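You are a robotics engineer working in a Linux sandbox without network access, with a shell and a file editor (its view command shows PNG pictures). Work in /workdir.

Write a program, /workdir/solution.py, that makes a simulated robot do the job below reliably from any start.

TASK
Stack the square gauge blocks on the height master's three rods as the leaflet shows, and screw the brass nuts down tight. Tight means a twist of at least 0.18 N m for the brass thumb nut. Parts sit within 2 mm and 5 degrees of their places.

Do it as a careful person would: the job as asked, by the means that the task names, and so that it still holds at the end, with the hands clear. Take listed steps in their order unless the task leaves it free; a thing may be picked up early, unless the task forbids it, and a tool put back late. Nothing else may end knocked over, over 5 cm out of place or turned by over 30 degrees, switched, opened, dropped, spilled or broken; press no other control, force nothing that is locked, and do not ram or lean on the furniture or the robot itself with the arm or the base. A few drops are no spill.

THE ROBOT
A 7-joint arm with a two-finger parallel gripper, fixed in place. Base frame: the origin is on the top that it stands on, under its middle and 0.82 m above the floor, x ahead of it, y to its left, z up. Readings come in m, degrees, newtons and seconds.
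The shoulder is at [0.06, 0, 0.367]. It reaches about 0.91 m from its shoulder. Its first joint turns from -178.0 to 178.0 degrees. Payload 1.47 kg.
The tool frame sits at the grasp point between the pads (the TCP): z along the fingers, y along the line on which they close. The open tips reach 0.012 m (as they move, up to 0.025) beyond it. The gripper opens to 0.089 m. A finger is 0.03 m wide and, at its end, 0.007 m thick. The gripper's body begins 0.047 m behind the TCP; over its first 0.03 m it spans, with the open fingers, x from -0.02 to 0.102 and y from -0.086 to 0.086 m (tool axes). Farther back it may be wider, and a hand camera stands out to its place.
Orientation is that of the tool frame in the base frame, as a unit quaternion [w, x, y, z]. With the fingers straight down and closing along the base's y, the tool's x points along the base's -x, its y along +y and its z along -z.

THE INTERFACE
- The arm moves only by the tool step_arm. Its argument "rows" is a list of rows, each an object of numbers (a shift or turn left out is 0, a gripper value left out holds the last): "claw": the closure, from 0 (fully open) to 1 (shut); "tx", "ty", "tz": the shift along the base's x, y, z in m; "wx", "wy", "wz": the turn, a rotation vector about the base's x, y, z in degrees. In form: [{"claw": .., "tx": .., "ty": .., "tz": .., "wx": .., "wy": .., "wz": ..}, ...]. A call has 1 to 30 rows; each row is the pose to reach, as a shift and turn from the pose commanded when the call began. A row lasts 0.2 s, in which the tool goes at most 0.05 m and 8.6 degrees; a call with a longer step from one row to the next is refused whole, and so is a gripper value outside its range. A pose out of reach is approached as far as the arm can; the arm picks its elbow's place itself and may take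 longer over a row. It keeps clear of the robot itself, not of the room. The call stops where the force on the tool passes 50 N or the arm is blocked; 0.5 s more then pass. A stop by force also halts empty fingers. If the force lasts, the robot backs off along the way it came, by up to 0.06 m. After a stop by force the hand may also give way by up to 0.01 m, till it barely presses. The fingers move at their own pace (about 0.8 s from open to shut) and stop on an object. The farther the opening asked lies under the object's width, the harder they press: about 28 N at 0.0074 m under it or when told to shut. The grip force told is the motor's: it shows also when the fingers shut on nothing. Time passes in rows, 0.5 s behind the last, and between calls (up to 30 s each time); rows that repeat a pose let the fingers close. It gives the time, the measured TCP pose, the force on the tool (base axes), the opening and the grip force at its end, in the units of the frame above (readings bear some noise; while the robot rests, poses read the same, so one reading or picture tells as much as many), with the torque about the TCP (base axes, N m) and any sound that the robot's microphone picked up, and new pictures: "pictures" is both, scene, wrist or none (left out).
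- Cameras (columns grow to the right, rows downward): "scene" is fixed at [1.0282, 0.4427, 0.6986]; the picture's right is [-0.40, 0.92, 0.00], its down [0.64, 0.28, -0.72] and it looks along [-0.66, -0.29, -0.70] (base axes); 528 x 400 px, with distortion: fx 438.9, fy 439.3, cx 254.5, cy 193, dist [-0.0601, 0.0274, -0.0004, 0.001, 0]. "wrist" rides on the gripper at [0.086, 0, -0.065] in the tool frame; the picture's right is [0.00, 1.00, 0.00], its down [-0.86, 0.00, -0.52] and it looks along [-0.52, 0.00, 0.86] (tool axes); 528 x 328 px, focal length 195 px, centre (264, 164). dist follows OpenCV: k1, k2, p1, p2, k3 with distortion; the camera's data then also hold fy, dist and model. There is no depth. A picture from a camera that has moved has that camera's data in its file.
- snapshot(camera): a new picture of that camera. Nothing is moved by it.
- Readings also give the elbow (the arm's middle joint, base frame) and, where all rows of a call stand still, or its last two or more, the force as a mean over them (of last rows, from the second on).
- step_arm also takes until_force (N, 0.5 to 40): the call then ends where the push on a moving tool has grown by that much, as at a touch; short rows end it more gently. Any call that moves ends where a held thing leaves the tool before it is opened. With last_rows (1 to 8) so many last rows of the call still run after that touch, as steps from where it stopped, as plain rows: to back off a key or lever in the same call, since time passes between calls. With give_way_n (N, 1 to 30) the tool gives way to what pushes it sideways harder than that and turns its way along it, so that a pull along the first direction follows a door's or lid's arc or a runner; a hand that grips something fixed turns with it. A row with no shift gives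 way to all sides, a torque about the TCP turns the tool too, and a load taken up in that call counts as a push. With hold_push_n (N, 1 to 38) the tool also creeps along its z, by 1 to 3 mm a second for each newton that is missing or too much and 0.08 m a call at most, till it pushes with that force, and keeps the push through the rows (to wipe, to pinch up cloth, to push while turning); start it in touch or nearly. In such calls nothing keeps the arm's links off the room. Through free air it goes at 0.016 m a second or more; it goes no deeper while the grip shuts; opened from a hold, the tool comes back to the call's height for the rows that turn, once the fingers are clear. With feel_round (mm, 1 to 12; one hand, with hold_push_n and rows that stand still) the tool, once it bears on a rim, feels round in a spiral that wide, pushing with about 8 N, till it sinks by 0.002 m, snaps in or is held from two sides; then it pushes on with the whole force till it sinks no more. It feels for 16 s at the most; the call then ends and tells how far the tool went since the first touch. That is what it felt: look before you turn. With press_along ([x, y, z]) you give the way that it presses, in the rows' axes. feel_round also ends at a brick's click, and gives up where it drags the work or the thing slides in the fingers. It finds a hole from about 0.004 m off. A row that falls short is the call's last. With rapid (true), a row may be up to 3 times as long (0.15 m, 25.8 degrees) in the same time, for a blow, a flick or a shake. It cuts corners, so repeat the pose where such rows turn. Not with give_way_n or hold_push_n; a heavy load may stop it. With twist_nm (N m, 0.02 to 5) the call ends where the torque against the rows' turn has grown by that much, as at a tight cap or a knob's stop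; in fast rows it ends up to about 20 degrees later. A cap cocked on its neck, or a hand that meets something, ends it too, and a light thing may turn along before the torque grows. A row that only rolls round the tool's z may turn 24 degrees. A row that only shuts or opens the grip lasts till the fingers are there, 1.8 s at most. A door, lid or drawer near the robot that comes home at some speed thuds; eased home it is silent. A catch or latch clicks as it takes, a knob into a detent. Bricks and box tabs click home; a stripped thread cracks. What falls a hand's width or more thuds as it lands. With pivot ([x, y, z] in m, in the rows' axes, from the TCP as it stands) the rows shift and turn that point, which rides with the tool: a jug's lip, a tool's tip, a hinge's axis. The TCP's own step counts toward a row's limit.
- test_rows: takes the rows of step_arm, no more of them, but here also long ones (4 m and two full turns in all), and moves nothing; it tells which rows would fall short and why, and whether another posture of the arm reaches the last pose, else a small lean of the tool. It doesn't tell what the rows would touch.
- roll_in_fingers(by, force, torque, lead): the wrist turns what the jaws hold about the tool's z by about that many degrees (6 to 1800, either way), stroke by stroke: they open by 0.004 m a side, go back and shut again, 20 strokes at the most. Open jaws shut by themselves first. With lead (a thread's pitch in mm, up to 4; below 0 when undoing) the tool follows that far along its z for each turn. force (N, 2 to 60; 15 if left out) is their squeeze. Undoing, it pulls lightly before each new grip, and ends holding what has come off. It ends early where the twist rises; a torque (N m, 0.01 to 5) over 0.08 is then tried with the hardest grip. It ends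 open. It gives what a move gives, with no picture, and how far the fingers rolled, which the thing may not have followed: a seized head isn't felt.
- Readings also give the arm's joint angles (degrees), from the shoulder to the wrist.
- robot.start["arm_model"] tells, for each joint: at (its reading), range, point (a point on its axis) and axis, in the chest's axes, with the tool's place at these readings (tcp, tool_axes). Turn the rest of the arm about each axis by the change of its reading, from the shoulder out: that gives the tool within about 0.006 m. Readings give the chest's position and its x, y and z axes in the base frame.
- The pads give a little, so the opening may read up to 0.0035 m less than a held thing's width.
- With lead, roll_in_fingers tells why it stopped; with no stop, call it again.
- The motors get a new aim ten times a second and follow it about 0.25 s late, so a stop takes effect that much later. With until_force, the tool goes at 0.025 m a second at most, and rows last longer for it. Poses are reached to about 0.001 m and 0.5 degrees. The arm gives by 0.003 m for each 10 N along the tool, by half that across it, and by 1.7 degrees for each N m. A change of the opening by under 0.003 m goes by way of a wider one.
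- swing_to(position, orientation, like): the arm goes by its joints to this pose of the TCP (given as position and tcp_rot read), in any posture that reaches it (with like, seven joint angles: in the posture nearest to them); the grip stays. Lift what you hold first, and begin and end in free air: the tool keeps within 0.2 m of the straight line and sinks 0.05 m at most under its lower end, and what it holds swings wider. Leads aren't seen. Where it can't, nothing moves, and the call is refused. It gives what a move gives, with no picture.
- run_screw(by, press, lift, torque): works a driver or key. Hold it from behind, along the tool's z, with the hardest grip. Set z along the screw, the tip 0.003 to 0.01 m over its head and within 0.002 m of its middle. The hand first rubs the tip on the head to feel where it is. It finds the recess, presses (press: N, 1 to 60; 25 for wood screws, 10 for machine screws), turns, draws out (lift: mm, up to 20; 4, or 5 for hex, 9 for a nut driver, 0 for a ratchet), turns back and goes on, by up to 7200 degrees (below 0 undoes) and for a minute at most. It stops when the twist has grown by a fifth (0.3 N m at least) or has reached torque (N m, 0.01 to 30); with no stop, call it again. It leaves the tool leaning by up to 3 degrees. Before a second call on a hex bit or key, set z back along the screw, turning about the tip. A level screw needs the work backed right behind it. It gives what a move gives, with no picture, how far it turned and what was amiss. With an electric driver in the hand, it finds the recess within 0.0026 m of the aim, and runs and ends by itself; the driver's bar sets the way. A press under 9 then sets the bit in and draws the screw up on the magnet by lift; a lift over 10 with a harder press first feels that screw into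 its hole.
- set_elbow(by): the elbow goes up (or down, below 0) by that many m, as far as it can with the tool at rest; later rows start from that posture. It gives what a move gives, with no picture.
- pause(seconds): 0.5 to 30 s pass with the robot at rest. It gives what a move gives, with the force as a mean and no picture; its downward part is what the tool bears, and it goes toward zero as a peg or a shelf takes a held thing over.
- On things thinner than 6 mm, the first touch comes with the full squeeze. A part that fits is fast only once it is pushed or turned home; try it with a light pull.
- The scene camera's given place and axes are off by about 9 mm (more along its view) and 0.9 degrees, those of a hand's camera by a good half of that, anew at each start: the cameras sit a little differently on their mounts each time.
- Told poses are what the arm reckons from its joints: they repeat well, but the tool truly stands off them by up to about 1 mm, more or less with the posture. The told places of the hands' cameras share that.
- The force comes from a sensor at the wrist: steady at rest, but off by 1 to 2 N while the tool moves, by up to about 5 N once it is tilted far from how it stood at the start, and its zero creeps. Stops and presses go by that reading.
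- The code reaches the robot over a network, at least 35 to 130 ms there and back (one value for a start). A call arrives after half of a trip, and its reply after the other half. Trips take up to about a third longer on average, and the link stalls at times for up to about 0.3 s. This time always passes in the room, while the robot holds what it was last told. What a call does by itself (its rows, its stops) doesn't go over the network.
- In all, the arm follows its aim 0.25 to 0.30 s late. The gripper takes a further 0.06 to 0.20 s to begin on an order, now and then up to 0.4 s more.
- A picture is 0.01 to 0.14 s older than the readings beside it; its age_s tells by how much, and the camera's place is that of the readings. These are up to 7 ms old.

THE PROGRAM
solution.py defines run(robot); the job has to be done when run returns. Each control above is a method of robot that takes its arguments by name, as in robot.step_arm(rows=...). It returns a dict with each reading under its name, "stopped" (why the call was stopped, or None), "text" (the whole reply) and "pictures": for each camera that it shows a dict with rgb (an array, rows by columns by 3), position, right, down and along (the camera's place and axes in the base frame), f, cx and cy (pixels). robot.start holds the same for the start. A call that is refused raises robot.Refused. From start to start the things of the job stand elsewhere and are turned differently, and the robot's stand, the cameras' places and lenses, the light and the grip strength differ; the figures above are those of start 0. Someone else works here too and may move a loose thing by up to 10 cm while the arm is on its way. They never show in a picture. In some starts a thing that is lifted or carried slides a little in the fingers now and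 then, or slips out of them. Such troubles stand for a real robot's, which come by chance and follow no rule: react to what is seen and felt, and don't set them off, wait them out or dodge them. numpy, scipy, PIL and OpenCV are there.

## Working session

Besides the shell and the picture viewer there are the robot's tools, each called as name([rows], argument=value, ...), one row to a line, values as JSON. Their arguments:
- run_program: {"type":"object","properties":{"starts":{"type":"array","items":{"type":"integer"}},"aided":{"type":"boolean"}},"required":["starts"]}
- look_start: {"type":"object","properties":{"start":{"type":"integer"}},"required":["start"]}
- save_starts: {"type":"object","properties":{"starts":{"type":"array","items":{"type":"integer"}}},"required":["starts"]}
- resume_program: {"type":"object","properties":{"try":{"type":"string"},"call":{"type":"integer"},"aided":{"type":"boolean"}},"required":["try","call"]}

Start 0 reads:
time: 0.0
position: [0.5263, 0.0914, 0.2645]
tcp_rot: [0.0, 0.001, 1.0, 0.0]
wrist_force: [0.0, 0.0, 0.0]
moment: [0.0, 0.0, 0.0]
finger_gap: 0.0888
finger_force: 0.1
joint angles: [-65.5, 38.0, 87.7, 118.9, -42.2, 66.2, -138.3]
elbow: [0.1831, -0.1438, 0.5971]
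chest position: [-0.0001, -0.0, 0.3672]
chest axes: [[1.0, 0.0, 0.0], [0.0, 1.0, 0.0], [0.0, 0.0, 1.0]]
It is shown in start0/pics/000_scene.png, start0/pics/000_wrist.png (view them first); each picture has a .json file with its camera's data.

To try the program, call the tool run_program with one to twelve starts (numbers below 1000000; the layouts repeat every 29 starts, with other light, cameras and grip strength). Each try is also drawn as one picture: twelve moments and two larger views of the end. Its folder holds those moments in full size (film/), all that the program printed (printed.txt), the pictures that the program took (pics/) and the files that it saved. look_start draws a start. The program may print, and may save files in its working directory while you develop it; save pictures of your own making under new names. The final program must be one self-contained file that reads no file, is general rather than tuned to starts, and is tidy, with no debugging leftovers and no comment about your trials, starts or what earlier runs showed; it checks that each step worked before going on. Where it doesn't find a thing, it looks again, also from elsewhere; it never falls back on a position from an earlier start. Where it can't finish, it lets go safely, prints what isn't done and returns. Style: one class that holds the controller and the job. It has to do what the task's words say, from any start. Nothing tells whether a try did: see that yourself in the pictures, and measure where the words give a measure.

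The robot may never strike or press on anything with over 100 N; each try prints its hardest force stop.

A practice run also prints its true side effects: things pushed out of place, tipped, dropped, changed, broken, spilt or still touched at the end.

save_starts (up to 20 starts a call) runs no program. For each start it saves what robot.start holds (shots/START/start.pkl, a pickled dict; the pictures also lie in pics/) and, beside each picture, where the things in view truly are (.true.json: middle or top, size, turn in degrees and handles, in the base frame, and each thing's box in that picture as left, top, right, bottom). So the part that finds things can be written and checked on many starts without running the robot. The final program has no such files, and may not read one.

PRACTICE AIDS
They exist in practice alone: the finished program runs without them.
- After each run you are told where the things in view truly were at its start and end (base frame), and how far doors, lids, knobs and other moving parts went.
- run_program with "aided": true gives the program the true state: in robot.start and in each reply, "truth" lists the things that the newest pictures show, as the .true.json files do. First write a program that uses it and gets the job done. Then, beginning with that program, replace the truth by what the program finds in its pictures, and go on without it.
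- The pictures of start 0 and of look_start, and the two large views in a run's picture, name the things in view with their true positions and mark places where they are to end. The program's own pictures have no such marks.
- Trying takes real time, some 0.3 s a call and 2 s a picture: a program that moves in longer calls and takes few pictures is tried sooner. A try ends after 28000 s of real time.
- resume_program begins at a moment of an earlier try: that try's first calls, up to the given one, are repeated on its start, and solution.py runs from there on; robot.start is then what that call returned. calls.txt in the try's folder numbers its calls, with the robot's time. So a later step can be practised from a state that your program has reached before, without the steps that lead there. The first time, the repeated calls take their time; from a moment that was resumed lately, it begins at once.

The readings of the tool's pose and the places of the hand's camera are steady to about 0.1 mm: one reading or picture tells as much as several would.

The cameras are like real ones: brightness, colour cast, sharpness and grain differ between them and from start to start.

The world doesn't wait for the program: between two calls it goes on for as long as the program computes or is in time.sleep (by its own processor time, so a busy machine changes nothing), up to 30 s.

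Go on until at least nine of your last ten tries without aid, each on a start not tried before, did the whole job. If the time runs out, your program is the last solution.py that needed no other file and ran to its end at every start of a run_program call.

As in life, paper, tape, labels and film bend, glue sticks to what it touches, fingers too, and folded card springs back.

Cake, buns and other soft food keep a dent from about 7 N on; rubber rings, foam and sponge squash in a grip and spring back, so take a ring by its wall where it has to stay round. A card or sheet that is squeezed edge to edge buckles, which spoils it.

```bash
cd /workdir; ls -laR . | head -50; cat start0/pics/*.json; nproc; free -g; python3 -V
```

```text
.:
total 16
drwxr-xr-x  4 agent agent 4096 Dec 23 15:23 .
drwxr-xr-x 22 root  root  4096 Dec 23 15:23 ..
drwxr-xr-x  2 agent agent 4096 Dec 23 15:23 pics
drwxr-xr-x  3 agent agent 4096 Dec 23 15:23 start0

./pics:
total 8
drwxr-xr-x 2 agent agent 4096 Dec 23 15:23 .
drwxr-xr-x 4 agent agent 4096 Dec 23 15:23 ..

./start0:
total 12
drwxr-xr-x 3 agent agent 4096 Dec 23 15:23 .
drwxr-xr-x 4 agent agent 4096 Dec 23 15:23 ..
drwxr-xr-x 2 agent agent 4096 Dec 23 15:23 pics

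./start0/pics:
total 588
drwxr-xr-x 2 agent agent   4096 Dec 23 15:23 .
drwxr-xr-x 3 agent agent   4096 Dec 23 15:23 ..
-rw-r--r-- 1 agent agent    274 Jan  1  1970 000_scene.json
-rw-r--r-- 1 agent agent 336699 Jan  1  1970 000_scene.png
-rw-r--r-- 1 agent agent    195 Jan  1  1970 000_wrist.json
-rw-r--r-- 1 agent agent 244450 Jan  1  1970 000_wrist.png
{"position": [1.0282, 0.4427, 0.6986], "right": [-0.401, 0.9161, 0.0], "down": [0.6396, 0.2799, -0.7159], "along": [-0.6559, -0.2871, -0.6982], "f": 438.9, "cx": 254.5, "cy": 193.0, "fy": 439.3, "dist": [-0.0601, 0.0274, -0.0004, 0.001, 0], "model": "radial", "age_s": 0.09}{"position": [0.4406, 0.0919, 0.3289], "right": [0.0011, 1.0, 0.0009], "down": [0.8554, -0.0014, 0.5179], "along": [0.5179, 0.0002, -0.8554], "f": 195.1, "cx": 264.0, "cy": 164.0, "age_s": 0.097}2
               total        used        free      shared  buff/cache   available
Mem:               3           0           3           0           0           3
Swap:              0           0           0
Python 3.13.15
```

View /workdir/start0/pics/000_scene.png

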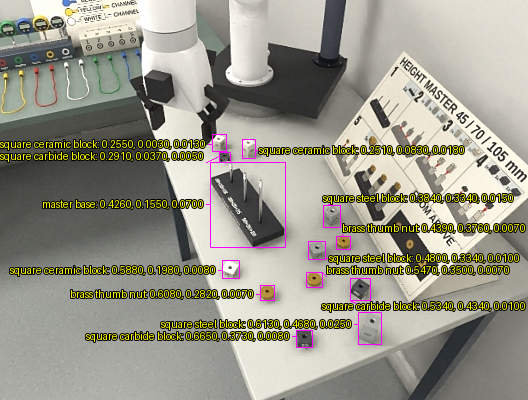

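View /workdir/start0/pics/000_wrist.png

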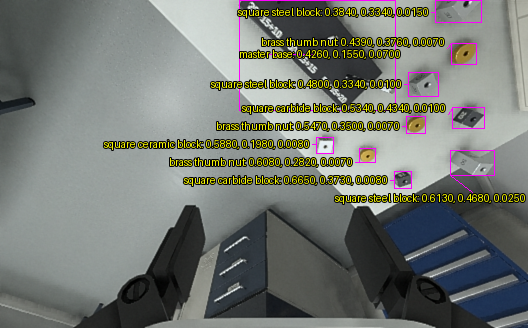

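save_starts(starts=[0,1,2,3,4,5,6,7,8,9,10,11,12,13,14])

```text
shots/0: start.pkl, pics/000_scene.true.json, pics/000_wrist.true.json
shots/1: start.pkl, pics/000_scene.true.json, pics/000_wrist.true.json
shots/2: start.pkl, pics/000_scene.true.json, pics/000_wrist.true.json
shots/3: start.pkl, pics/000_scene.true.json, pics/000_wrist.true.json
shots/4: start.pkl, pics/000_scene.true.json, pics/000_wrist.true.json
shots/5: start.pkl, pics/000_scene.true.json, pics/000_wrist.true.json
shots/6: start.pkl, pics/000_scene.true.json, pics/000_wrist.true.json
shots/7: start.pkl, pics/000_scene.true.json, pics/000_wrist.true.json
shots/8: start.pkl, pics/000_scene.true.json, pics/000_wrist.true.json
shots/9: start.pkl, pics/000_scene.true.json, pics/000_wrist.true.json
shots/10: start.pkl, pics/000_scene.true.json, pics/000_wrist.true.json
shots/11: start.pkl, pics/000_scene.true.json, pics/000_wrist.true.json
shots/12: start.pkl, pics/000_scene.true.json, pics/000_wrist.true.json
shots/13: start.pkl, pics/000_scene.true.json, pics/000_wrist.true.json
shots/14: start.pkl, pics/000_scene.true.json, pics/000_wrist.true.json
```

```bash
cd /workdir; ls -R shots/0; cat shots/0/pics/000_scene.true.json; echo; python3 -c "
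import pickle
s=pickle.load(open('shots/0/start.pkl','rb'))
for k,v in s.items():
    if k=='pictures':
        for c,p in v.items():
            print(c,{a:(b if a!='rgb' else b.shape) for a,b in p.items()})
    else: print(k,':',v)
"; pip list 2>/dev/null
```

```text
shots/0:
pics
start.pkl

shots/0/pics:
000_scene.json
000_scene.png
000_scene.true.json
000_wrist.json
000_wrist.png
000_wrist.true.json
{"time_s": 0.0, "things": [{"name": "master base", "centre": [0.426, 0.155, 0.07], "size": [0.21, 0.072, 0.14], "yaw": 51.0, "tilt": 0, "foot_top_z": [0.0, 0.14], "box": [210, 162, 285, 247]}, {"name": "square steel block", "centre": [0.48, 0.334, 0.01], "size": [0.024, 0.024, 0.02], "yaw": -139.0, "tilt": 0, "foot_top_z": [0.0, 0.02], "box": [308, 241, 325, 259]}, {"name": "square ceramic block", "centre": [0.588, 0.198, 0.008], "size": [0.024, 0.024, 0.015], "yaw": 179.0, "tilt": 0, "foot_top_z": [0.0, 0.015], "box": [222, 260, 239, 278]}, {"name": "square carbide block", "centre": [0.291, 0.037, 0.005], "size": [0.024, 0.024, 0.01], "yaw": -56.0, "tilt": 0, "foot_top_z": [0.0, 0.01], "box": [219, 152, 230, 162]}, {"name": "square steel block", "centre": [0.384, 0.334, 0.015], "size": [0.024, 0.024, 0.03], "yaw": 57.0, "tilt": 0, "foot_top_z": [0.0, 0.03], "box": [323, 205, 340, 227]}, {"name": "square ceramic block", "centre": [0.255, 0.003, 0.013], "size": [0.024, 0.024, 0.025], "yaw": -7.0, "tilt": 0, "foot_top_z": [0.0, 0.025], "box": [212, 134, 226, 151]}, {"name": "square carbide block", "centre": [0.665, 0.373, 0.008], "size": [0.024, 0.024, 0.015], "yaw": -65.0, "tilt": 0, "foot_top_z": [0.0, 0.015], "box": [296, 330, 312, 347]}, {"name": "square steel block", "centre": [0.613, 0.468, 0.025], "size": [0.024, 0.024, 0.05], "yaw": 178.0, "tilt": 0, "foot_top_z":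 [0.0, 0.05], "box": [358, 312, 381, 344]}, {"name": "square ceramic block", "centre": [0.251, 0.083, 0.018], "size": [0.024, 0.024, 0.035], "yaw": -23.0, "tilt": 0, "foot_top_z": [0.0, 0.035], "box": [242, 139, 255, 158]}, {"name": "square carbide block", "centre": [0.534, 0.434, 0.01], "size": [0.024, 0.024, 0.02], "yaw": -108.0, "tilt": 0, "foot_top_z": [0.0, 0.02], "box": [350, 278, 370, 300]}, {"name": "brass thumb nut", "centre": [0.439, 0.376, 0.007], "size": [0.026, 0.026, 0.014], "yaw": 29.0, "tilt": 0, "foot_top_z": [0.0, 0.014], "box": [336, 236, 350, 249]}, {"name": "brass thumb nut", "centre": [0.547, 0.35, 0.007], "size": [0.026, 0.026, 0.014], "yaw": -17.0, "tilt": 0, "foot_top_z": [0.0, 0.014], "box": [306, 272, 322, 287]}, {"name": "brass thumb nut", "centre": [0.608, 0.282, 0.007], "size": [0.026, 0.026, 0.014], "yaw": 102.0, "tilt": 0, "foot_top_z": [0.0, 0.014], "box": [260, 285, 274, 300]}]}
stopped : None
text : time: 0.0
position: [0.5263, 0.0914, 0.2645]
tcp_rot: [0.0, 0.001, 1.0, 0.0]
wrist_force: [0.0, 0.0, 0.0]
moment: [0.0, 0.0, 0.0]
finger_gap: 0.0888
finger_force: 0.1
joint angles: [-65.5, 38.0, 87.7, 118.9, -42.2, 66.2, -138.3]
elbow: [0.1831, -0.1438, 0.5971]
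chest position: [-0.0001, -0.0, 0.3672]
chest axes: [[1.0, 0.0, 0.0], [0.0, 1.0, 0.0], [0.0, 0.0, 1.0]]
time : 0.0
position : [0.5263, 0.0914, 0.2645]
tcp_rot : [0.0, 0.001, 1.0, 0.0]
wrist_force : [0.0, 0.0, 0.0]
moment : [0.0, 0.0, 0.0]
finger_gap : 0.0888
finger_force : 0.1
joint angles : [-65.5, 38.0, 87.7, 118.9, -42.2, 66.2, -138.3]
elbow : [0.1831, -0.1438, 0.5971]
chest position : [-0.0001, -0.0, 0.3672]
chest axes : [[1.0, 0.0, 0.0], [0.0, 1.0, 0.0], [0.0, 0.0, 1.0]]
scene {'position': array([1.0282, 0.4427, 0.6986]), 'right': array([-0.401 ,  0.9161,  0.    ]), 'down': array([ 0.6396,  0.2799, -0.7159]), 'along': array([-0.6559, -0.2871, -0.6982]), 'f': 438.9, 'cx': 254.5, 'cy': 193.0, 'fy': 439.3, 'dist': array([-0.0601,  0.0274, -0.0004,  0.001 ,  0.    ]), 'model': 'radial', 'age_s': 0.09, 'rgb': (400, 528, 3)}
wrist {'position': array([0.4406, 0.0919, 0.3289]), 'right': array([1.1e-03, 1.0e+00, 9.0e-04]), 'down': array([ 0.8554, -0.0014,  0.5179]), 'along': array([ 5.179e-01,  2.000e-04, -8.554e-01]), 'f': 195.1, 'cx': 264.0, 'cy': 164.0, 'age_s': 0.097, 'rgb': (328, 528, 3)}
arm_model : {'at': [-65.5, 37.96, 87.67, 118.91, -42.18, 66.19, -138.31], 'range': [[-175.0, 175.0], [-116.0, 118.0], [-175.0, 175.0], [-3.0, 181.0], [-175.0, 175.0], [-95.0, 178.0], [-175.0, 175.0]], 'point': [[0.06, 0.0, 0.0], [0.06, 0.0, 0.0], [0.1347, -0.164, 0.2311], [0.1832, -0.1438, 0.2298], [0.4694, 0.0408, 0.1443], [0.4694, 0.0408, 0.1443], [0.5263, 0.0914, 0.0473]], 'axis': [[0.0, 0.0, 1.0], [0.91, 0.4147, 0.0], [0.2551, -0.5597, 0.7885], [-0.2897, 0.7338, 0.6145], [0.6843, 0.6077, -0.403], [-0.664, 0.7477, 0.0001], [0.0005, 0.0005, -1.0]], 'slides': [False, False, False, False, False, False, False], 'tcp': [0.5264, 0.0914, -0.1025], 'tool_axes': [[-1.0, 0.0015, -0.0005], [0.0015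, 1.0, 0.0005], [0.0005, 0.0005, -1.0]]}
```

```bash
cd /workdir; mkdir -p v; cat > v/m.py <<'E'
import pickle, numpy as np, cv2, sys
def load(n): return pickle.load(open(f'/workdir/shots/{n}/start.pkl','rb'))
def mont(ims, cols):
    h=max(i.shape[0] for i in ims); w=max(i.shape[1] for i in ims)
    rows=(len(ims)+cols-1)//cols
    M=np.zeros((rows*h,cols*w,3),np.uint8)
    for k,i in enumerate(ims):
        M[(k//cols)*h:(k//cols)*h+i.shape[0],(k%cols)*w:(k%cols)*w+i.shape[1]]=i
    return M
def save(n,rgb): cv2.imwrite(n,rgb[:,:,::-1])
E
cd v; python3 -c "
from m import *
s=load(0)
save('a.png',cv2.resize(s['pictures']['scene']['rgb'],None,fx=3,fy=3,interpolation=cv2.INTER_CUBIC))
save('b.png',mont([load(i)['pictures']['scene']['rgb'] for i in range(1,10)],3))
save('c.png',mont([load(i)['pictures']['wrist']['rgb'] for i in range(0,9)],3))
"
```

```text
(no output)
```

View /workdir/v/a.png

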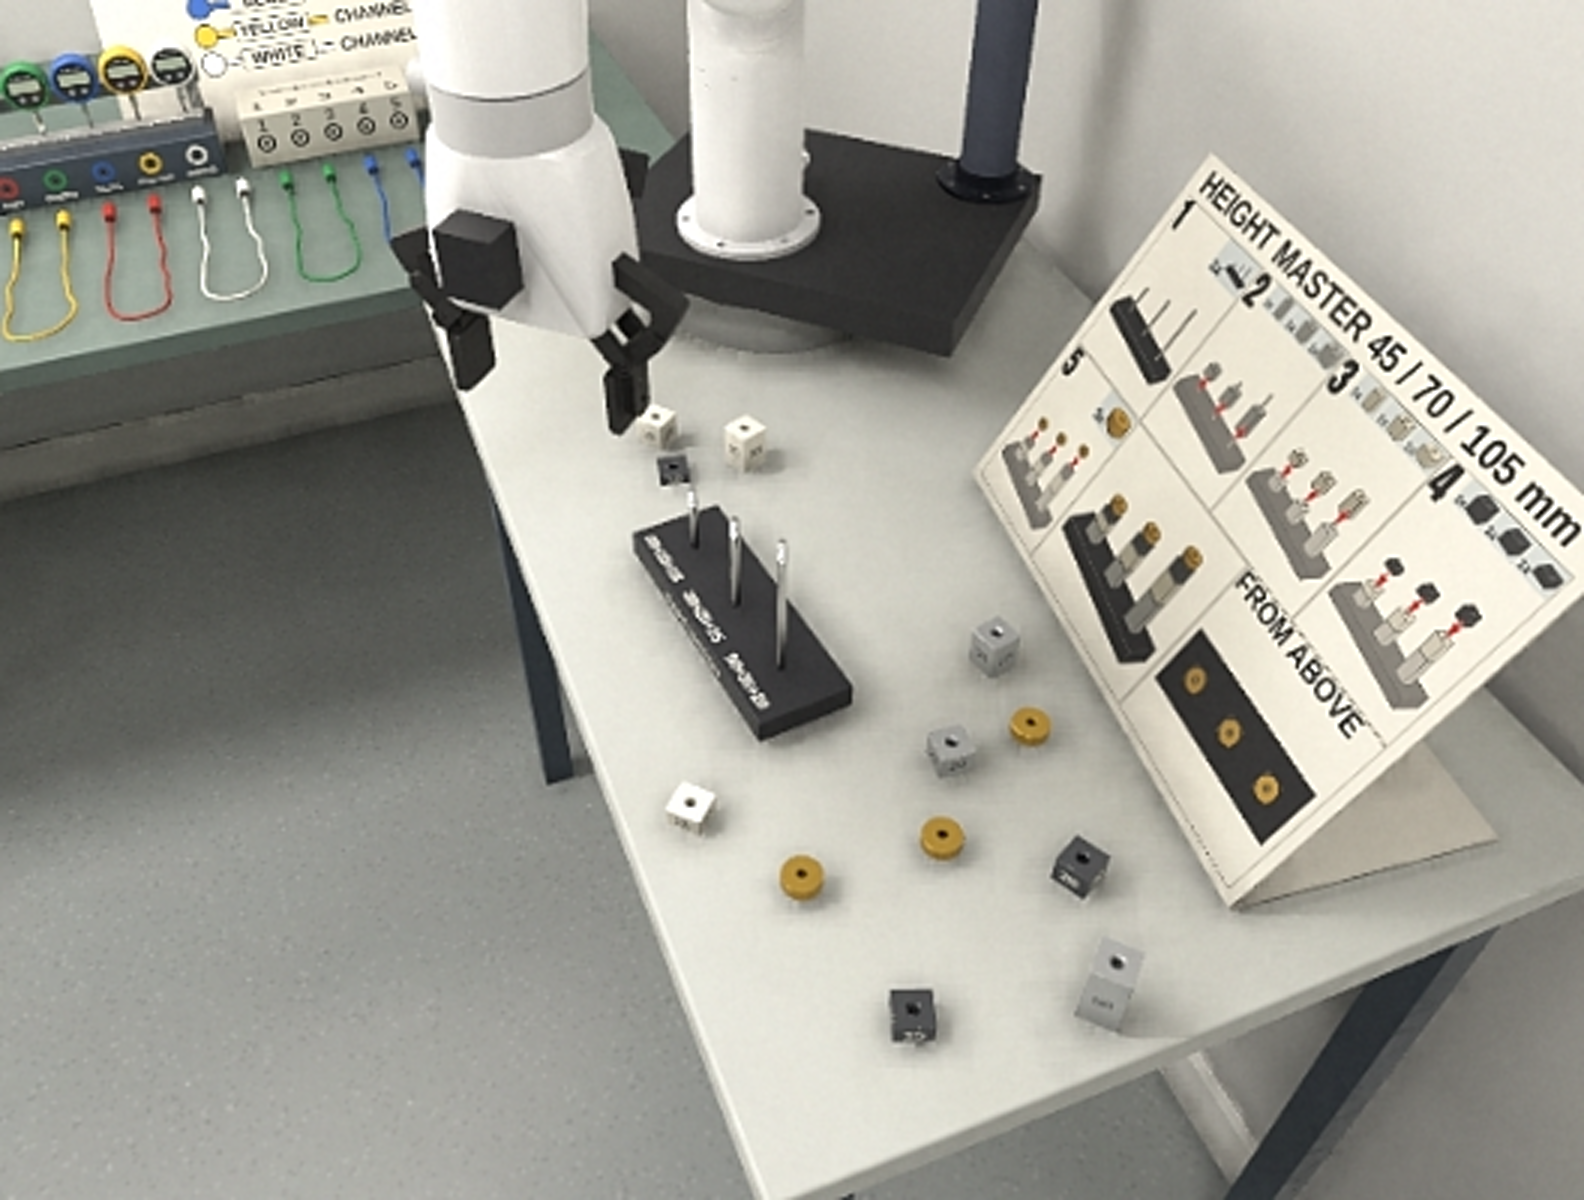

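View /workdir/v/b.png

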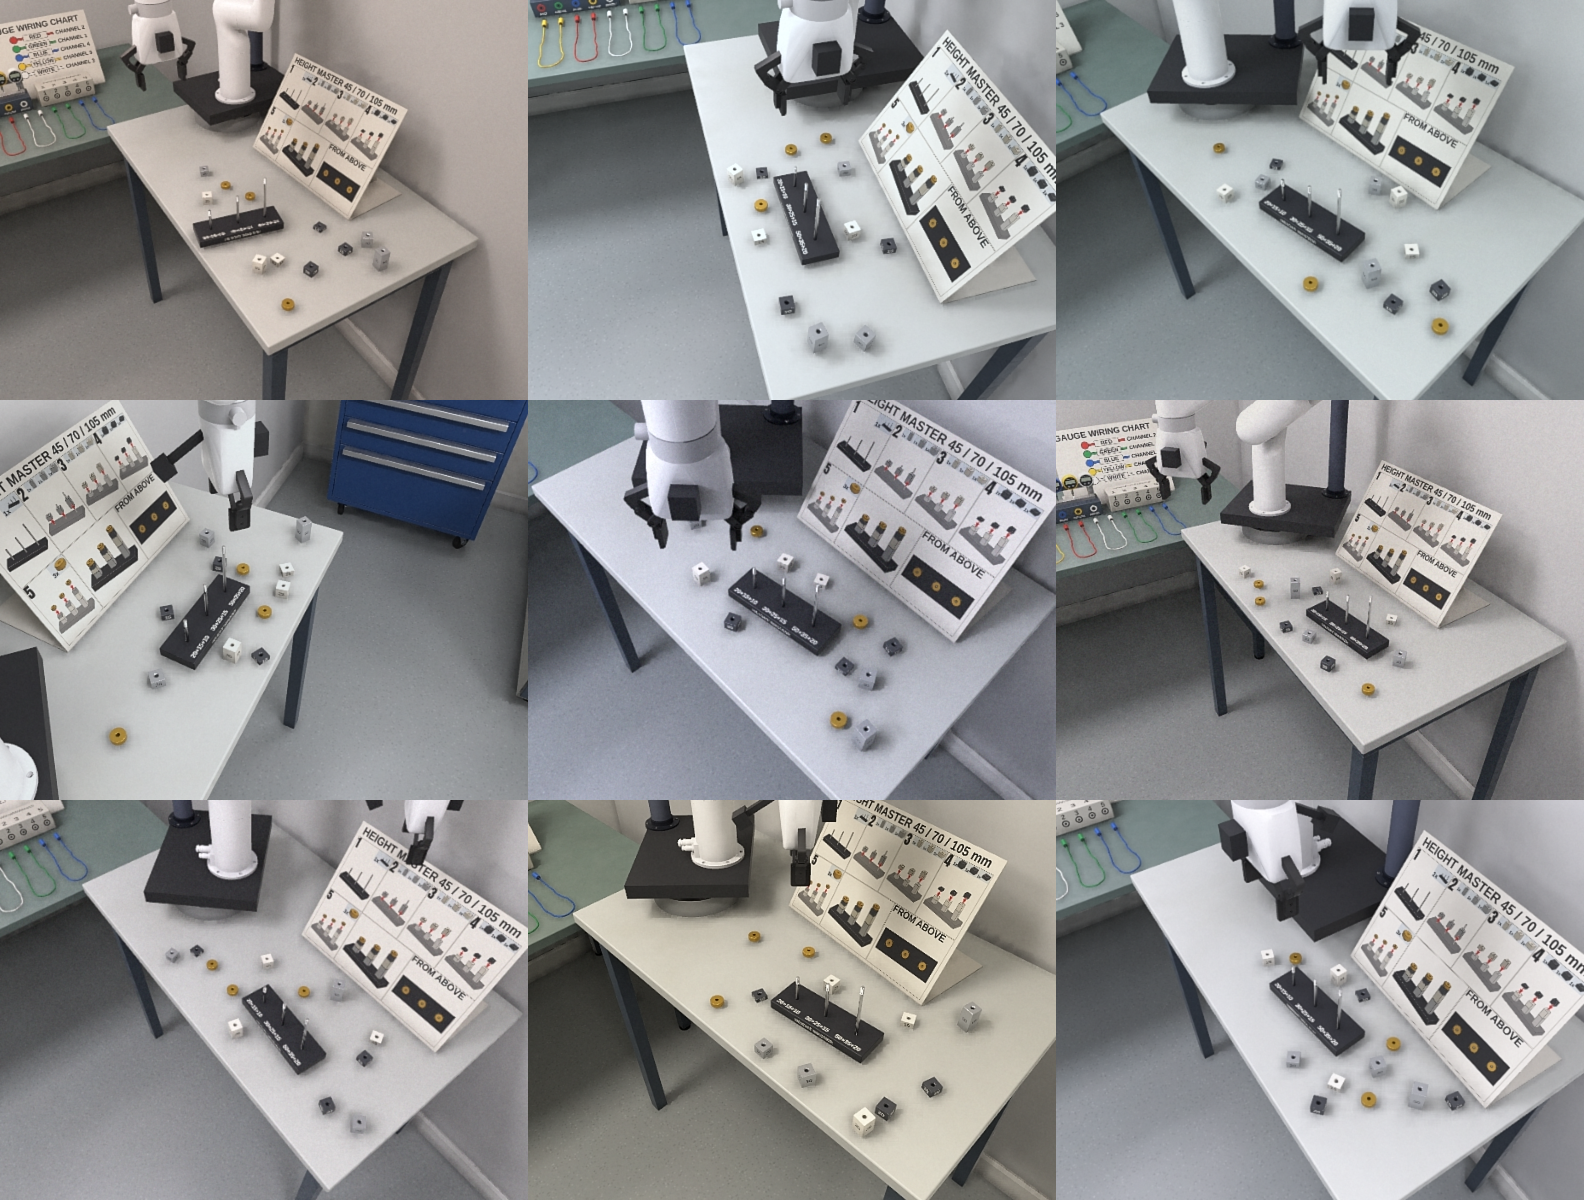

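View /workdir/v/c.png

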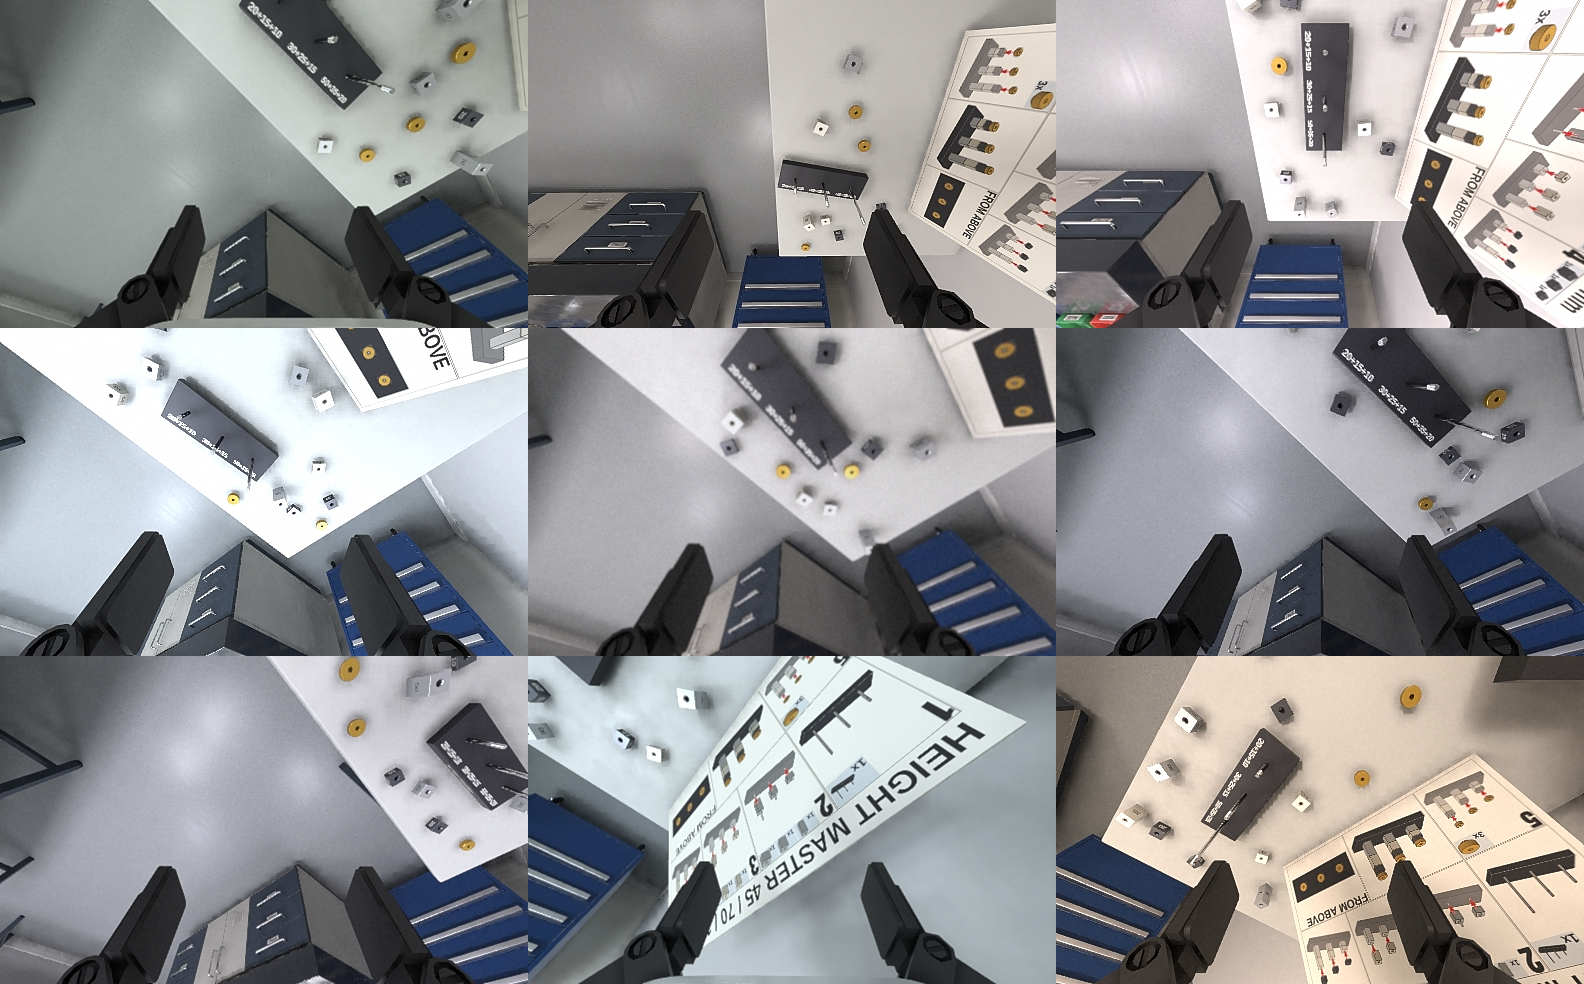

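save_starts(starts=[15,16,17,18,19,20,21,22,23,24,25,26,27,28,29,30,31,32,33,34])

```text
shots/15: start.pkl, pics/000_scene.true.json, pics/000_wrist.true.json
shots/16: start.pkl, pics/000_scene.true.json, pics/000_wrist.true.json
shots/17: start.pkl, pics/000_scene.true.json, pics/000_wrist.true.json
shots/18: start.pkl, pics/000_scene.true.json, pics/000_wrist.true.json
shots/19: start.pkl, pics/000_scene.true.json, pics/000_wrist.true.json
shots/20: start.pkl, pics/000_scene.true.json, pics/000_wrist.true.json
start 21: the simulator could not run this start; take another
shots/22: start.pkl, pics/000_scene.true.json, pics/000_wrist.true.json
shots/23: start.pkl, pics/000_scene.true.json, pics/000_wrist.true.json
start 24: the simulator could not run this start; take another
shots/25: start.pkl, pics/000_scene.true.json, pics/000_wrist.true.json
shots/26: start.pkl, pics/000_scene.true.json, pics/000_wrist.true.json
shots/27: start.pkl, pics/000_scene.true.json, pics/000_wrist.true.json
shots/28: start.pkl, pics/000_scene.true.json, pics/000_wrist.true.json
shots/29: start.pkl, pics/000_scene.true.json, pics/000_wrist.true.json
start 30: the simulator could not run this start; take another
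shots/31: start.pkl, pics/000_scene.true.json, pics/000_wrist.true.json
shots/32: start.pkl, pics/000_scene.true.json, pics/000_wrist.true.json
shots/33: start.pkl, pics/000_scene.true.json, pics/000_wrist.true.json
shots/34: start.pkl, pics/000_scene.true.json, pics/000_wrist.true.json
```

look_start(start=4)

```text
time: 0.0
position: [0.4709, 0.2516, 0.2697]
tcp_rot: [0.0, 0.0, 1.0, 0.0]
wrist_force: [0.0, 0.0, 0.0]
moment: [0.0, 0.0, 0.0]
finger_gap: 0.0888
finger_force: 0.1
joint angles: [9.3, 6.4, 22.8, 119.7, -3.0, 54.4, -146.3]
elbow: [0.1359, 0.0329, 0.653]
chest position: [0.0001, -0.0001, 0.367]
chest axes: [[1.0, 0.0004, 0.0], [-0.0004, 1.0, 0.0], [0.0, 0.0, 1.0]]
pictures: runs/003_start4/pics/000_scene.png, runs/003_start4/pics/000_wrist.png
```

```bash
cd /workdir/v; cat > stats.py <<'E'
from m import *
import json, os
from scipy.spatial.transform import Rotation as R
np.set_printoptions(precision=3,suppress=True,linewidth=200)
for n in range(35):
    if not os.path.exists(f'../shots/{n}/start.pkl'): continue
    s=load(n)
    T=json.load(open(f'../shots/{n}/pics/000_scene.true.json'))['things']
    q=s['tcp_rot']; Rm=R.from_quat([q[1],q[2],q[3],q[0]]).as_matrix()
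    w=s['pictures']['wrist']; sc=s['pictures']['scene']
    cp=Rm.T@(w['position']-np.array(s['position'])); al=Rm.T@w['along']
    b=[t for t in T if t['name']=='master base'][0]
    P=np.array([t['centre'] for t in T if t['name']!='master base'])
    D=np.linalg.norm(P[:,None,:2]-P[None,:,:2],axis=2)+np.eye(len(P))
    r=np.linalg.norm(P[:,:2]-[0.06,0],axis=1)
    print(n,len(T),'tcp',np.array(s['position']),'yaw %.0f'%np.degrees(np.arctan2(-Rm[1,0],-Rm[0,0])),'cam',cp,al,w['rgb'].shape[:2],w['f'],w.get('dist'),'base',b['centre'],b['yaw'],'mind %.3f'%D.min(),'r %.2f %.2f'%(r.min(),r.max()), 'sc',sc['position'],sc['f'],sc['rgb'].shape[:2], s['finger_gap'])
    if len(T)!=13: print('   ',[(t['name'],t['size'][2]) for t in T])
E
python3 stats.py
python3 -c "
from m import *
save('b.png',mont([load(i)['pictures']['scene']['rgb'] for i in [10,11,12,13,14,15,16,17,18]],3))
save('c.png',mont([load(i)['pictures']['scene']['rgb'] for i in [19,20,22,23,25,26,27,28,29]],3))
"
```

```text
0 13 tcp [0.526 0.091 0.265] yaw -0 cam [ 0.086  0.    -0.064] [-0.518  0.001  0.855] (328, 528) 195.1 None base [0.426, 0.155, 0.07] 51.0 mind 0.050 r 0.20 0.72 sc [1.028 0.443 0.699] 438.9 (400, 528) 0.0888
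1 13 tcp [ 0.326 -0.33   0.338] yaw -0 cam [ 0.087  0.    -0.065] [-0.517 -0.     0.856] (328, 528) 195.1 None base [0.523, -0.252, 0.07] 78.0 mind 0.047 r 0.30 0.78 sc [ 1.372 -0.699  0.836] 511.5 (400, 528) 0.0887
2 14 tcp [ 0.43  -0.172  0.307] yaw -0 cam [ 0.087 -0.    -0.064] [-0.516  0.001  0.856] (328, 528) 195.1 None base [0.42, -0.17, 0.07] 0.0 mind 0.056 r 0.17 0.65 sc [ 0.984 -0.376  0.779] 504.6 (400, 528) 0.0887
    [('master base', 0.14), ('square steel block', 0.02), ('square ceramic block', 0.015), ('square carbide block', 0.01), ('square steel block', 0.03), ('square ceramic block', 0.025), ('square carbide block', 0.015), ('square steel block', 0.05), ('square ceramic block', 0.035), ('square carbide block', 0.02), ('brass thumb nut', 0.014), ('brass thumb nut', 0.014), ('brass thumb nut', 0.014), ('leaflet', 0.265)]
3 14 tcp [0.416 0.335 0.323] yaw 0 cam [ 0.086  0.    -0.065] [-0.517  0.     0.856] (328, 528) 195.1 None base [0.439, 0.261, 0.07] 52.0 mind 0.056 r 0.17 0.77 sc [1.06  0.31  0.723] 484.5 (400, 528) 0.0888
    [('master base', 0.14), ('square steel block', 0.02), ('square ceramic block', 0.015), ('square carbide block', 0.01), ('square steel block', 0.03), ('square ceramic block', 0.025), ('square carbide block', 0.015), ('square steel block', 0.05), ('square ceramic block', 0.035), ('square carbide block', 0.02), ('brass thumb nut', 0.014), ('brass thumb nut', 0.014), ('brass thumb nut', 0.014), ('leaflet', 0.265)]
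4 14 tcp [0.471 0.252 0.27 ] yaw -0 cam [ 0.087  0.    -0.065] [-0.517  0.     0.856] (328, 528) 195.1 None base [0.425, 0.255, 0.07] 43.0 mind 0.050 r 0.18 0.76 sc [ 0.291 -0.347  0.733] 511.5 (400, 528) 0.0888
    [('master base', 0.14), ('square steel block', 0.02), ('square ceramic block', 0.015), ('square carbide block', 0.01), ('square steel block', 0.03), ('square ceramic block', 0.025), ('square carbide block', 0.015), ('square steel block', 0.05), ('square ceramic block', 0.035), ('square carbide block', 0.02), ('brass thumb nut', 0.014), ('brass thumb nut', 0.014), ('brass thumb nut', 0.014), ('leaflet', 0.265)]
5 13 tcp [0.458 0.063 0.273] yaw -0 cam [ 0.086  0.001 -0.065] [-0.516 -0.001  0.857] (328, 528) 195.1 None base [0.388, 0.183, 0.07] 52.0 mind 0.045 r 0.10 0.65 sc [0.949 0.166 0.783] 511.5 (400, 528) 0.0889
6 13 tcp [ 0.459 -0.063  0.298] yaw -0 cam [ 0.086 -0.001 -0.065] [-0.517 -0.     0.856] (328, 528) 195.1 None base [0.469, 0.316, 0.07] 54.0 mind 0.061 r 0.24 0.72 sc [1.427 0.452 0.759] 511.5 (400, 528) 0.0888
7 14 tcp [ 0.438 -0.15   0.311] yaw 0 cam [ 0.086 -0.001 -0.065] [-0.517 -0.     0.856] (328, 528) 195.1 None base [0.227, -0.408, 0.07] -49.0 mind 0.056 r 0.22 0.68 sc [ 0.237 -0.898  0.834] 447.8 (400, 528) 0.0888
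    [('master base', 0.14), ('square steel block', 0.02), ('square ceramic block', 0.015), ('square carbide block', 0.01), ('square steel block', 0.03), ('square ceramic block', 0.025), ('square carbide block', 0.015), ('square steel block', 0.05), ('square ceramic block', 0.035), ('square carbide block', 0.02), ('brass thumb nut', 0.014), ('brass thumb nut', 0.014), ('brass thumb nut', 0.014), ('leaflet', 0.265)]
8 14 tcp [ 0.243 -0.326  0.266] yaw -0 cam [ 0.086 -0.    -0.065] [-0.518 -0.     0.855] (328, 528) 195.1 None base [0.292, -0.45, 0.07] -41.0 mind 0.049 r 0.21 0.73 sc [ 0.22  -1.089  0.712] 511.5 (400, 528) 0.0888
    [('master base', 0.14), ('square steel block', 0.02), ('square ceramic block', 0.015), ('square carbide block', 0.01), ('square steel block', 0.03), ('square ceramic block', 0.025), ('square carbide block', 0.015), ('square steel block', 0.05), ('square ceramic block', 0.035), ('square carbide block', 0.02), ('brass thumb nut', 0.014), ('brass thumb nut', 0.014), ('brass thumb nut', 0.014), ('leaflet', 0.265)]
9 14 tcp [0.282 0.327 0.345] yaw 0 cam [ 0.087 -0.    -0.065] [-0.517 -0.001  0.856] (328, 528) 195.1 None base [0.205, 0.325, 0.07] 97.0 mind 0.055 r 0.21 0.62 sc [0.522 0.832 0.808] 511.5 (400, 528) 0.0888
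    [('master base', 0.14), ('square steel block', 0.02), ('square ceramic block', 0.015), ('square carbide block', 0.01), ('square steel block', 0.03), ('square ceramic block', 0.025), ('square carbide block', 0.015), ('square steel block', 0.05), ('square ceramic block', 0.035), ('square carbide block', 0.02), ('brass thumb nut', 0.014), ('brass thumb nut', 0.014), ('brass thumb nut', 0.014), ('leaflet', 0.265)]
10 14 tcp [0.029 0.42  0.279] yaw -0 cam [ 0.087 -0.    -0.064] [-0.517 -0.001  0.856] (328, 528) 195.1 None base [0.222, 0.385, 0.07] 92.0 mind 0.051 r 0.31 0.66 sc [0.611 0.946 0.609] 511.5 (400, 528) 0.0889
    [('master base', 0.14), ('square steel block', 0.02), ('square ceramic block', 0.015), ('square carbide block', 0.01), ('square steel block', 0.03), ('square ceramic block', 0.025), ('square carbide block', 0.015), ('square steel block', 0.05), ('square ceramic block', 0.035), ('square carbide block', 0.02), ('brass thumb nut', 0.014), ('brass thumb nut', 0.014), ('brass thumb nut', 0.014), ('leaflet', 0.265)]
11 14 tcp [ 0.239 -0.402  0.307] yaw 0 cam [ 0.086  0.001 -0.065] [-0.517 -0.001  0.856] (328, 528) 195.1 None base [0.22, -0.49, 0.07] -41.0 mind 0.050 r 0.22 0.72 sc [ 0.328 -1.449  0.786] 511.5 (400, 528) 0.0889
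    [('master base', 0.14), ('square steel block', 0.02), ('square ceramic block', 0.015), ('square carbide block', 0.01), ('square steel block', 0.03), ('square ceramic block', 0.025), ('square carbide block', 0.015), ('square steel block', 0.05), ('square ceramic block', 0.035), ('square carbide block', 0.02), ('brass thumb nut', 0.014), ('brass thumb nut', 0.014), ('brass thumb nut', 0.014), ('leaflet', 0.265)]
12 14 tcp [ 0.313 -0.239  0.253] yaw 0 cam [ 0.086 -0.001 -0.065] [-0.518 -0.001  0.856] (328, 528) 195.1 None base [0.42, -0.22, 0.07] 0.0 mind 0.048 r 0.23 0.72 sc [ 0.983 -0.629  0.593] 443.7 (400, 528) 0.0888
    [('master base', 0.14), ('square steel block', 0.02), ('square ceramic block', 0.015), ('square carbide block', 0.01), ('square steel block', 0.03), ('square ceramic block', 0.025), ('square carbide block', 0.015), ('square steel block', 0.05), ('square ceramic block', 0.035), ('square carbide block', 0.02), ('brass thumb nut', 0.014), ('brass thumb nut', 0.014), ('brass thumb nut', 0.014), ('leaflet', 0.265)]
13 14 tcp [0.086 0.368 0.311] yaw 0 cam [ 0.087  0.    -0.065] [-0.516 -0.     0.857] (328, 528) 195.1 None base [0.127, 0.348, 0.07] -100.0 mind 0.051 r 0.27 0.65 sc [ 0.586 -0.17   0.635] 485.6 (400, 528) 0.0888
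    [('master base', 0.14), ('square steel block', 0.02), ('square ceramic block', 0.015), ('square carbide block', 0.01), ('square steel block', 0.03), ('square ceramic block', 0.025), ('square carbide block', 0.015), ('square steel block', 0.05), ('square ceramic block', 0.035), ('square carbide block', 0.02), ('brass thumb nut', 0.014), ('brass thumb nut', 0.014), ('brass thumb nut', 0.014), ('leaflet', 0.265)]
14 13 tcp [0.442 0.299 0.344] yaw -0 cam [ 0.086 -0.    -0.065] [-0.518 -0.     0.856] (328, 528) 195.1 None base [0.39, 0.341, 0.07] 50.0 mind 0.055 r 0.14 0.70 sc [1.098 0.359 0.629] 450.4 (400, 528) 0.089
15 14 tcp [0.322 0.363 0.333] yaw 0 cam [ 0.086 -0.    -0.065] [-0.515 -0.001  0.857] (328, 528) 195.1 None base [0.417, 0.177, 0.07] 45.0 mind 0.049 r 0.15 0.56 sc [ 0.416 -0.575  0.585] 511.5 (400, 528) 0.0889
    [('master base', 0.14), ('square steel block', 0.02), ('square ceramic block', 0.015), ('square carbide block', 0.01), ('square steel block', 0.03), ('square ceramic block', 0.025), ('square carbide block', 0.015), ('square steel block', 0.05), ('square ceramic block', 0.035), ('square carbide block', 0.02), ('brass thumb nut', 0.014), ('brass thumb nut', 0.014), ('brass thumb nut', 0.014), ('leaflet', 0.265)]
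16 14 tcp [0.314 0.304 0.248] yaw -0 cam [ 0.086 -0.001 -0.064] [-0.516  0.001  0.857] (328, 528) 195.1 None base [0.463, 0.202, 0.07] 47.0 mind 0.062 r 0.27 0.67 sc [ 0.366 -0.351  0.726] 460.9 (400, 528) 0.0889
    [('master base', 0.14), ('square steel block', 0.02), ('square ceramic block', 0.015), ('square carbide block', 0.01), ('square steel block', 0.03), ('square ceramic block', 0.025), ('square carbide block', 0.015), ('square steel block', 0.05), ('square ceramic block', 0.035), ('square carbide block', 0.02), ('brass thumb nut', 0.014), ('brass thumb nut', 0.014), ('brass thumb nut', 0.014), ('leaflet', 0.265)]
17 14 tcp [0.325 0.35  0.33 ] yaw 0 cam [ 0.086  0.001 -0.065] [-0.517  0.     0.856] (328, 528) 195.1 None base [0.363, 0.179, 0.07] 44.0 mind 0.052 r 0.13 0.66 sc [0.977 0.278 0.745] 482.3 (400, 528) 0.0887
    [('master base', 0.14), ('square steel block', 0.02), ('square ceramic block', 0.015), ('square carbide block', 0.01), ('square steel block', 0.03), ('square ceramic block', 0.025), ('square carbide block', 0.015), ('square steel block', 0.05), ('square ceramic block', 0.035), ('square carbide block', 0.02), ('brass thumb nut', 0.014), ('brass thumb nut', 0.014), ('brass thumb nut', 0.014), ('leaflet', 0.265)]
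18 14 tcp [0.144 0.472 0.34 ] yaw -0 cam [ 0.086 -0.    -0.065] [-0.518 -0.     0.856] (328, 528) 195.1 None base [0.372, 0.356, 0.07] 43.0 mind 0.070 r 0.19 0.73 sc [ 0.362 -0.32   0.685] 449.5 (400, 528) 0.0889
    [('master base', 0.14), ('square steel block', 0.02), ('square ceramic block', 0.015), ('square carbide block', 0.01), ('square steel block', 0.03), ('square ceramic block', 0.025), ('square carbide block', 0.015), ('square steel block', 0.05), ('square ceramic block', 0.035), ('square carbide block', 0.02), ('brass thumb nut', 0.014), ('brass thumb nut', 0.014), ('brass thumb nut', 0.014), ('leaflet', 0.265)]
19 14 tcp [0.089 0.41  0.266] yaw -0 cam [ 0.086  0.    -0.065] [-0.517 -0.001  0.856] (328, 528) 195.1 None base [0.229, 0.465, 0.07] 92.0 mind 0.049 r 0.23 0.68 sc [0.662 0.845 0.722] 511.5 (400, 528) 0.0887
    [('master base', 0.14), ('square steel block', 0.02), ('square ceramic block', 0.015), ('square carbide block', 0.01), ('square steel block', 0.03), ('square ceramic block', 0.025), ('square carbide block', 0.015), ('square steel block', 0.05), ('square ceramic block', 0.035), ('square carbide block', 0.02), ('brass thumb nut', 0.014), ('brass thumb nut', 0.014), ('brass thumb nut', 0.014), ('leaflet', 0.265)]
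20 14 tcp [ 0.461 -0.043  0.338] yaw -0 cam [ 0.087  0.001 -0.065] [-0.517 -0.     0.856] (328, 528) 195.1 None base [0.449, -0.237, 0.07] -88.0 mind 0.061 r 0.21 0.71 sc [ 0.011 -0.404  0.814] 416.5 (400, 528) 0.0889
    [('master base', 0.14), ('square steel block', 0.02), ('square ceramic block', 0.015), ('square carbide block', 0.01), ('square steel block', 0.03), ('square ceramic block', 0.025), ('square carbide block', 0.015), ('square steel block', 0.05), ('square ceramic block', 0.035), ('square carbide block', 0.02), ('brass thumb nut', 0.014), ('brass thumb nut', 0.014), ('brass thumb nut', 0.014), ('leaflet', 0.265)]
22 14 tcp [0.422 0.283 0.344] yaw 0 cam [ 0.086  0.    -0.064] [-0.517  0.001  0.856] (328, 528) 195.1 None base [0.444, 0.232, 0.07] 42.0 mind 0.058 r 0.26 0.74 sc [1.099 0.56  0.575] 461.6 (400, 528) 0.0887
    [('master base', 0.14), ('square steel block', 0.02), ('square ceramic block', 0.015), ('square carbide block', 0.01), ('square steel block', 0.03), ('square ceramic block', 0.025), ('square carbide block', 0.015), ('square steel block', 0.05), ('square ceramic block', 0.035), ('square carbide block', 0.02), ('brass thumb nut', 0.014), ('brass thumb nut', 0.014), ('brass thumb nut', 0.014), ('leaflet', 0.265)]
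23 13 tcp [0.367 0.135 0.315] yaw -0 cam [ 0.087  0.    -0.065] [-0.515  0.001  0.857] (328, 528) 195.1 None base [0.463, 0.292, 0.07] 52.0 mind 0.055 r 0.24 0.75 sc [ 0.491 -0.321  0.769] 511.5 (400, 528) 0.0887
25 13 tcp [0.459 0.061 0.283] yaw 0 cam [ 0.087  0.    -0.065] [-0.517 -0.001  0.856] (328, 528) 195.1 None base [0.352, 0.22, 0.07] 59.0 mind 0.061 r 0.14 0.66 sc [0.928 0.313 0.771] 484.7 (400, 528) 0.0889
26 13 tcp [ 0.277 -0.45   0.341] yaw -0 cam [ 0.085 -0.    -0.064] [-0.518  0.001  0.855] (328, 528) 195.1 None base [0.455, -0.227, 0.07] -1.0 mind 0.054 r 0.17 0.68 sc [ 1.116 -0.423  0.594] 459.9 (400, 528) 0.0888
27 14 tcp [-0.132  0.369  0.355] yaw -0 cam [ 0.086 -0.    -0.065] [-0.516 -0.002  0.857] (328, 528) 195.1 None base [0.134, 0.414, 0.07] 100.0 mind 0.046 r 0.25 0.80 sc [0.469 0.98  0.804] 381.7 (400, 528) 0.0889
    [('master base', 0.14), ('square steel block', 0.02), ('square ceramic block', 0.015), ('square carbide block', 0.01), ('square steel block', 0.03), ('square ceramic block', 0.025), ('square carbide block', 0.015), ('square steel block', 0.05), ('square ceramic block', 0.035), ('square carbide block', 0.02), ('brass thumb nut', 0.014), ('brass thumb nut', 0.014), ('brass thumb nut', 0.014), ('leaflet', 0.265)]
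28 13 tcp [ 0.035 -0.453  0.281] yaw -0 cam [ 0.086 -0.001 -0.065] [-0.517  0.     0.856] (328, 528) 195.1 None base [0.306, -0.494, 0.07] -49.0 mind 0.050 r 0.24 0.76 sc [ 0.742 -1.304  0.887] 511.5 (400, 528) 0.0888
29 14 tcp [0.447 0.292 0.317] yaw 0 cam [ 0.085 -0.    -0.064] [-0.516  0.001  0.857] (328, 528) 195.1 None base [0.426, 0.156, 0.07] 51.0 mind 0.049 r 0.20 0.73 sc [ 0.389 -0.385  0.724] 432.0 (400, 528) 0.0889
    [('master base', 0.14), ('square steel block', 0.02), ('square ceramic block', 0.015), ('square carbide block', 0.01), ('square steel block', 0.03), ('square ceramic block', 0.025), ('square carbide block', 0.015), ('square steel block', 0.05), ('square ceramic block', 0.035), ('square carbide block', 0.02), ('brass thumb nut', 0.014), ('brass thumb nut', 0.014), ('brass thumb nut', 0.014), ('leaflet', 0.265)]
31 13 tcp [ 0.192 -0.36   0.345] yaw -0 cam [ 0.087  0.001 -0.065] [-0.517 -0.001  0.856] (328, 528) 195.1 None base [0.42, -0.17, 0.07] 0.0 mind 0.056 r 0.17 0.65 sc [ 0.798 -0.583  0.826] 511.5 (400, 528) 0.0888
32 14 tcp [0.132 0.419 0.35 ] yaw -0 cam [ 0.086 -0.001 -0.065] [-0.516  0.001  0.857] (328, 528) 195.1 None base [0.439, 0.261, 0.07] 52.0 mind 0.056 r 0.17 0.77 sc [ 0.365 -0.37   0.68 ] 433.9 (400, 528) 0.0887
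    [('master base', 0.14), ('square steel block', 0.02), ('square ceramic block', 0.015), ('square carbide block', 0.01), ('square steel block', 0.03), ('square ceramic block', 0.025), ('square carbide block', 0.015), ('square steel block', 0.05), ('square ceramic block', 0.035), ('square carbide block', 0.02), ('brass thumb nut', 0.014), ('brass thumb nut', 0.014), ('brass thumb nut', 0.014), ('leaflet', 0.265)]
33 13 tcp [0.453 0.093 0.29 ] yaw -0 cam [ 0.086 -0.001 -0.065] [-0.516 -0.001  0.856] (328, 528) 195.1 None base [0.425, 0.255, 0.07] 43.0 mind 0.050 r 0.18 0.76 sc [ 0.213 -0.426  0.595] 494.6 (400, 528) 0.0888
34 13 tcp [ 0.487 -0.134  0.269] yaw 0 cam [ 0.087  0.001 -0.065] [-0.517  0.     0.856] (328, 528) 195.1 None base [0.388, 0.183, 0.07] 52.0 mind 0.045 r 0.10 0.65 sc [1.008 0.242 0.714] 497.9 (400, 528) 0.0887
```

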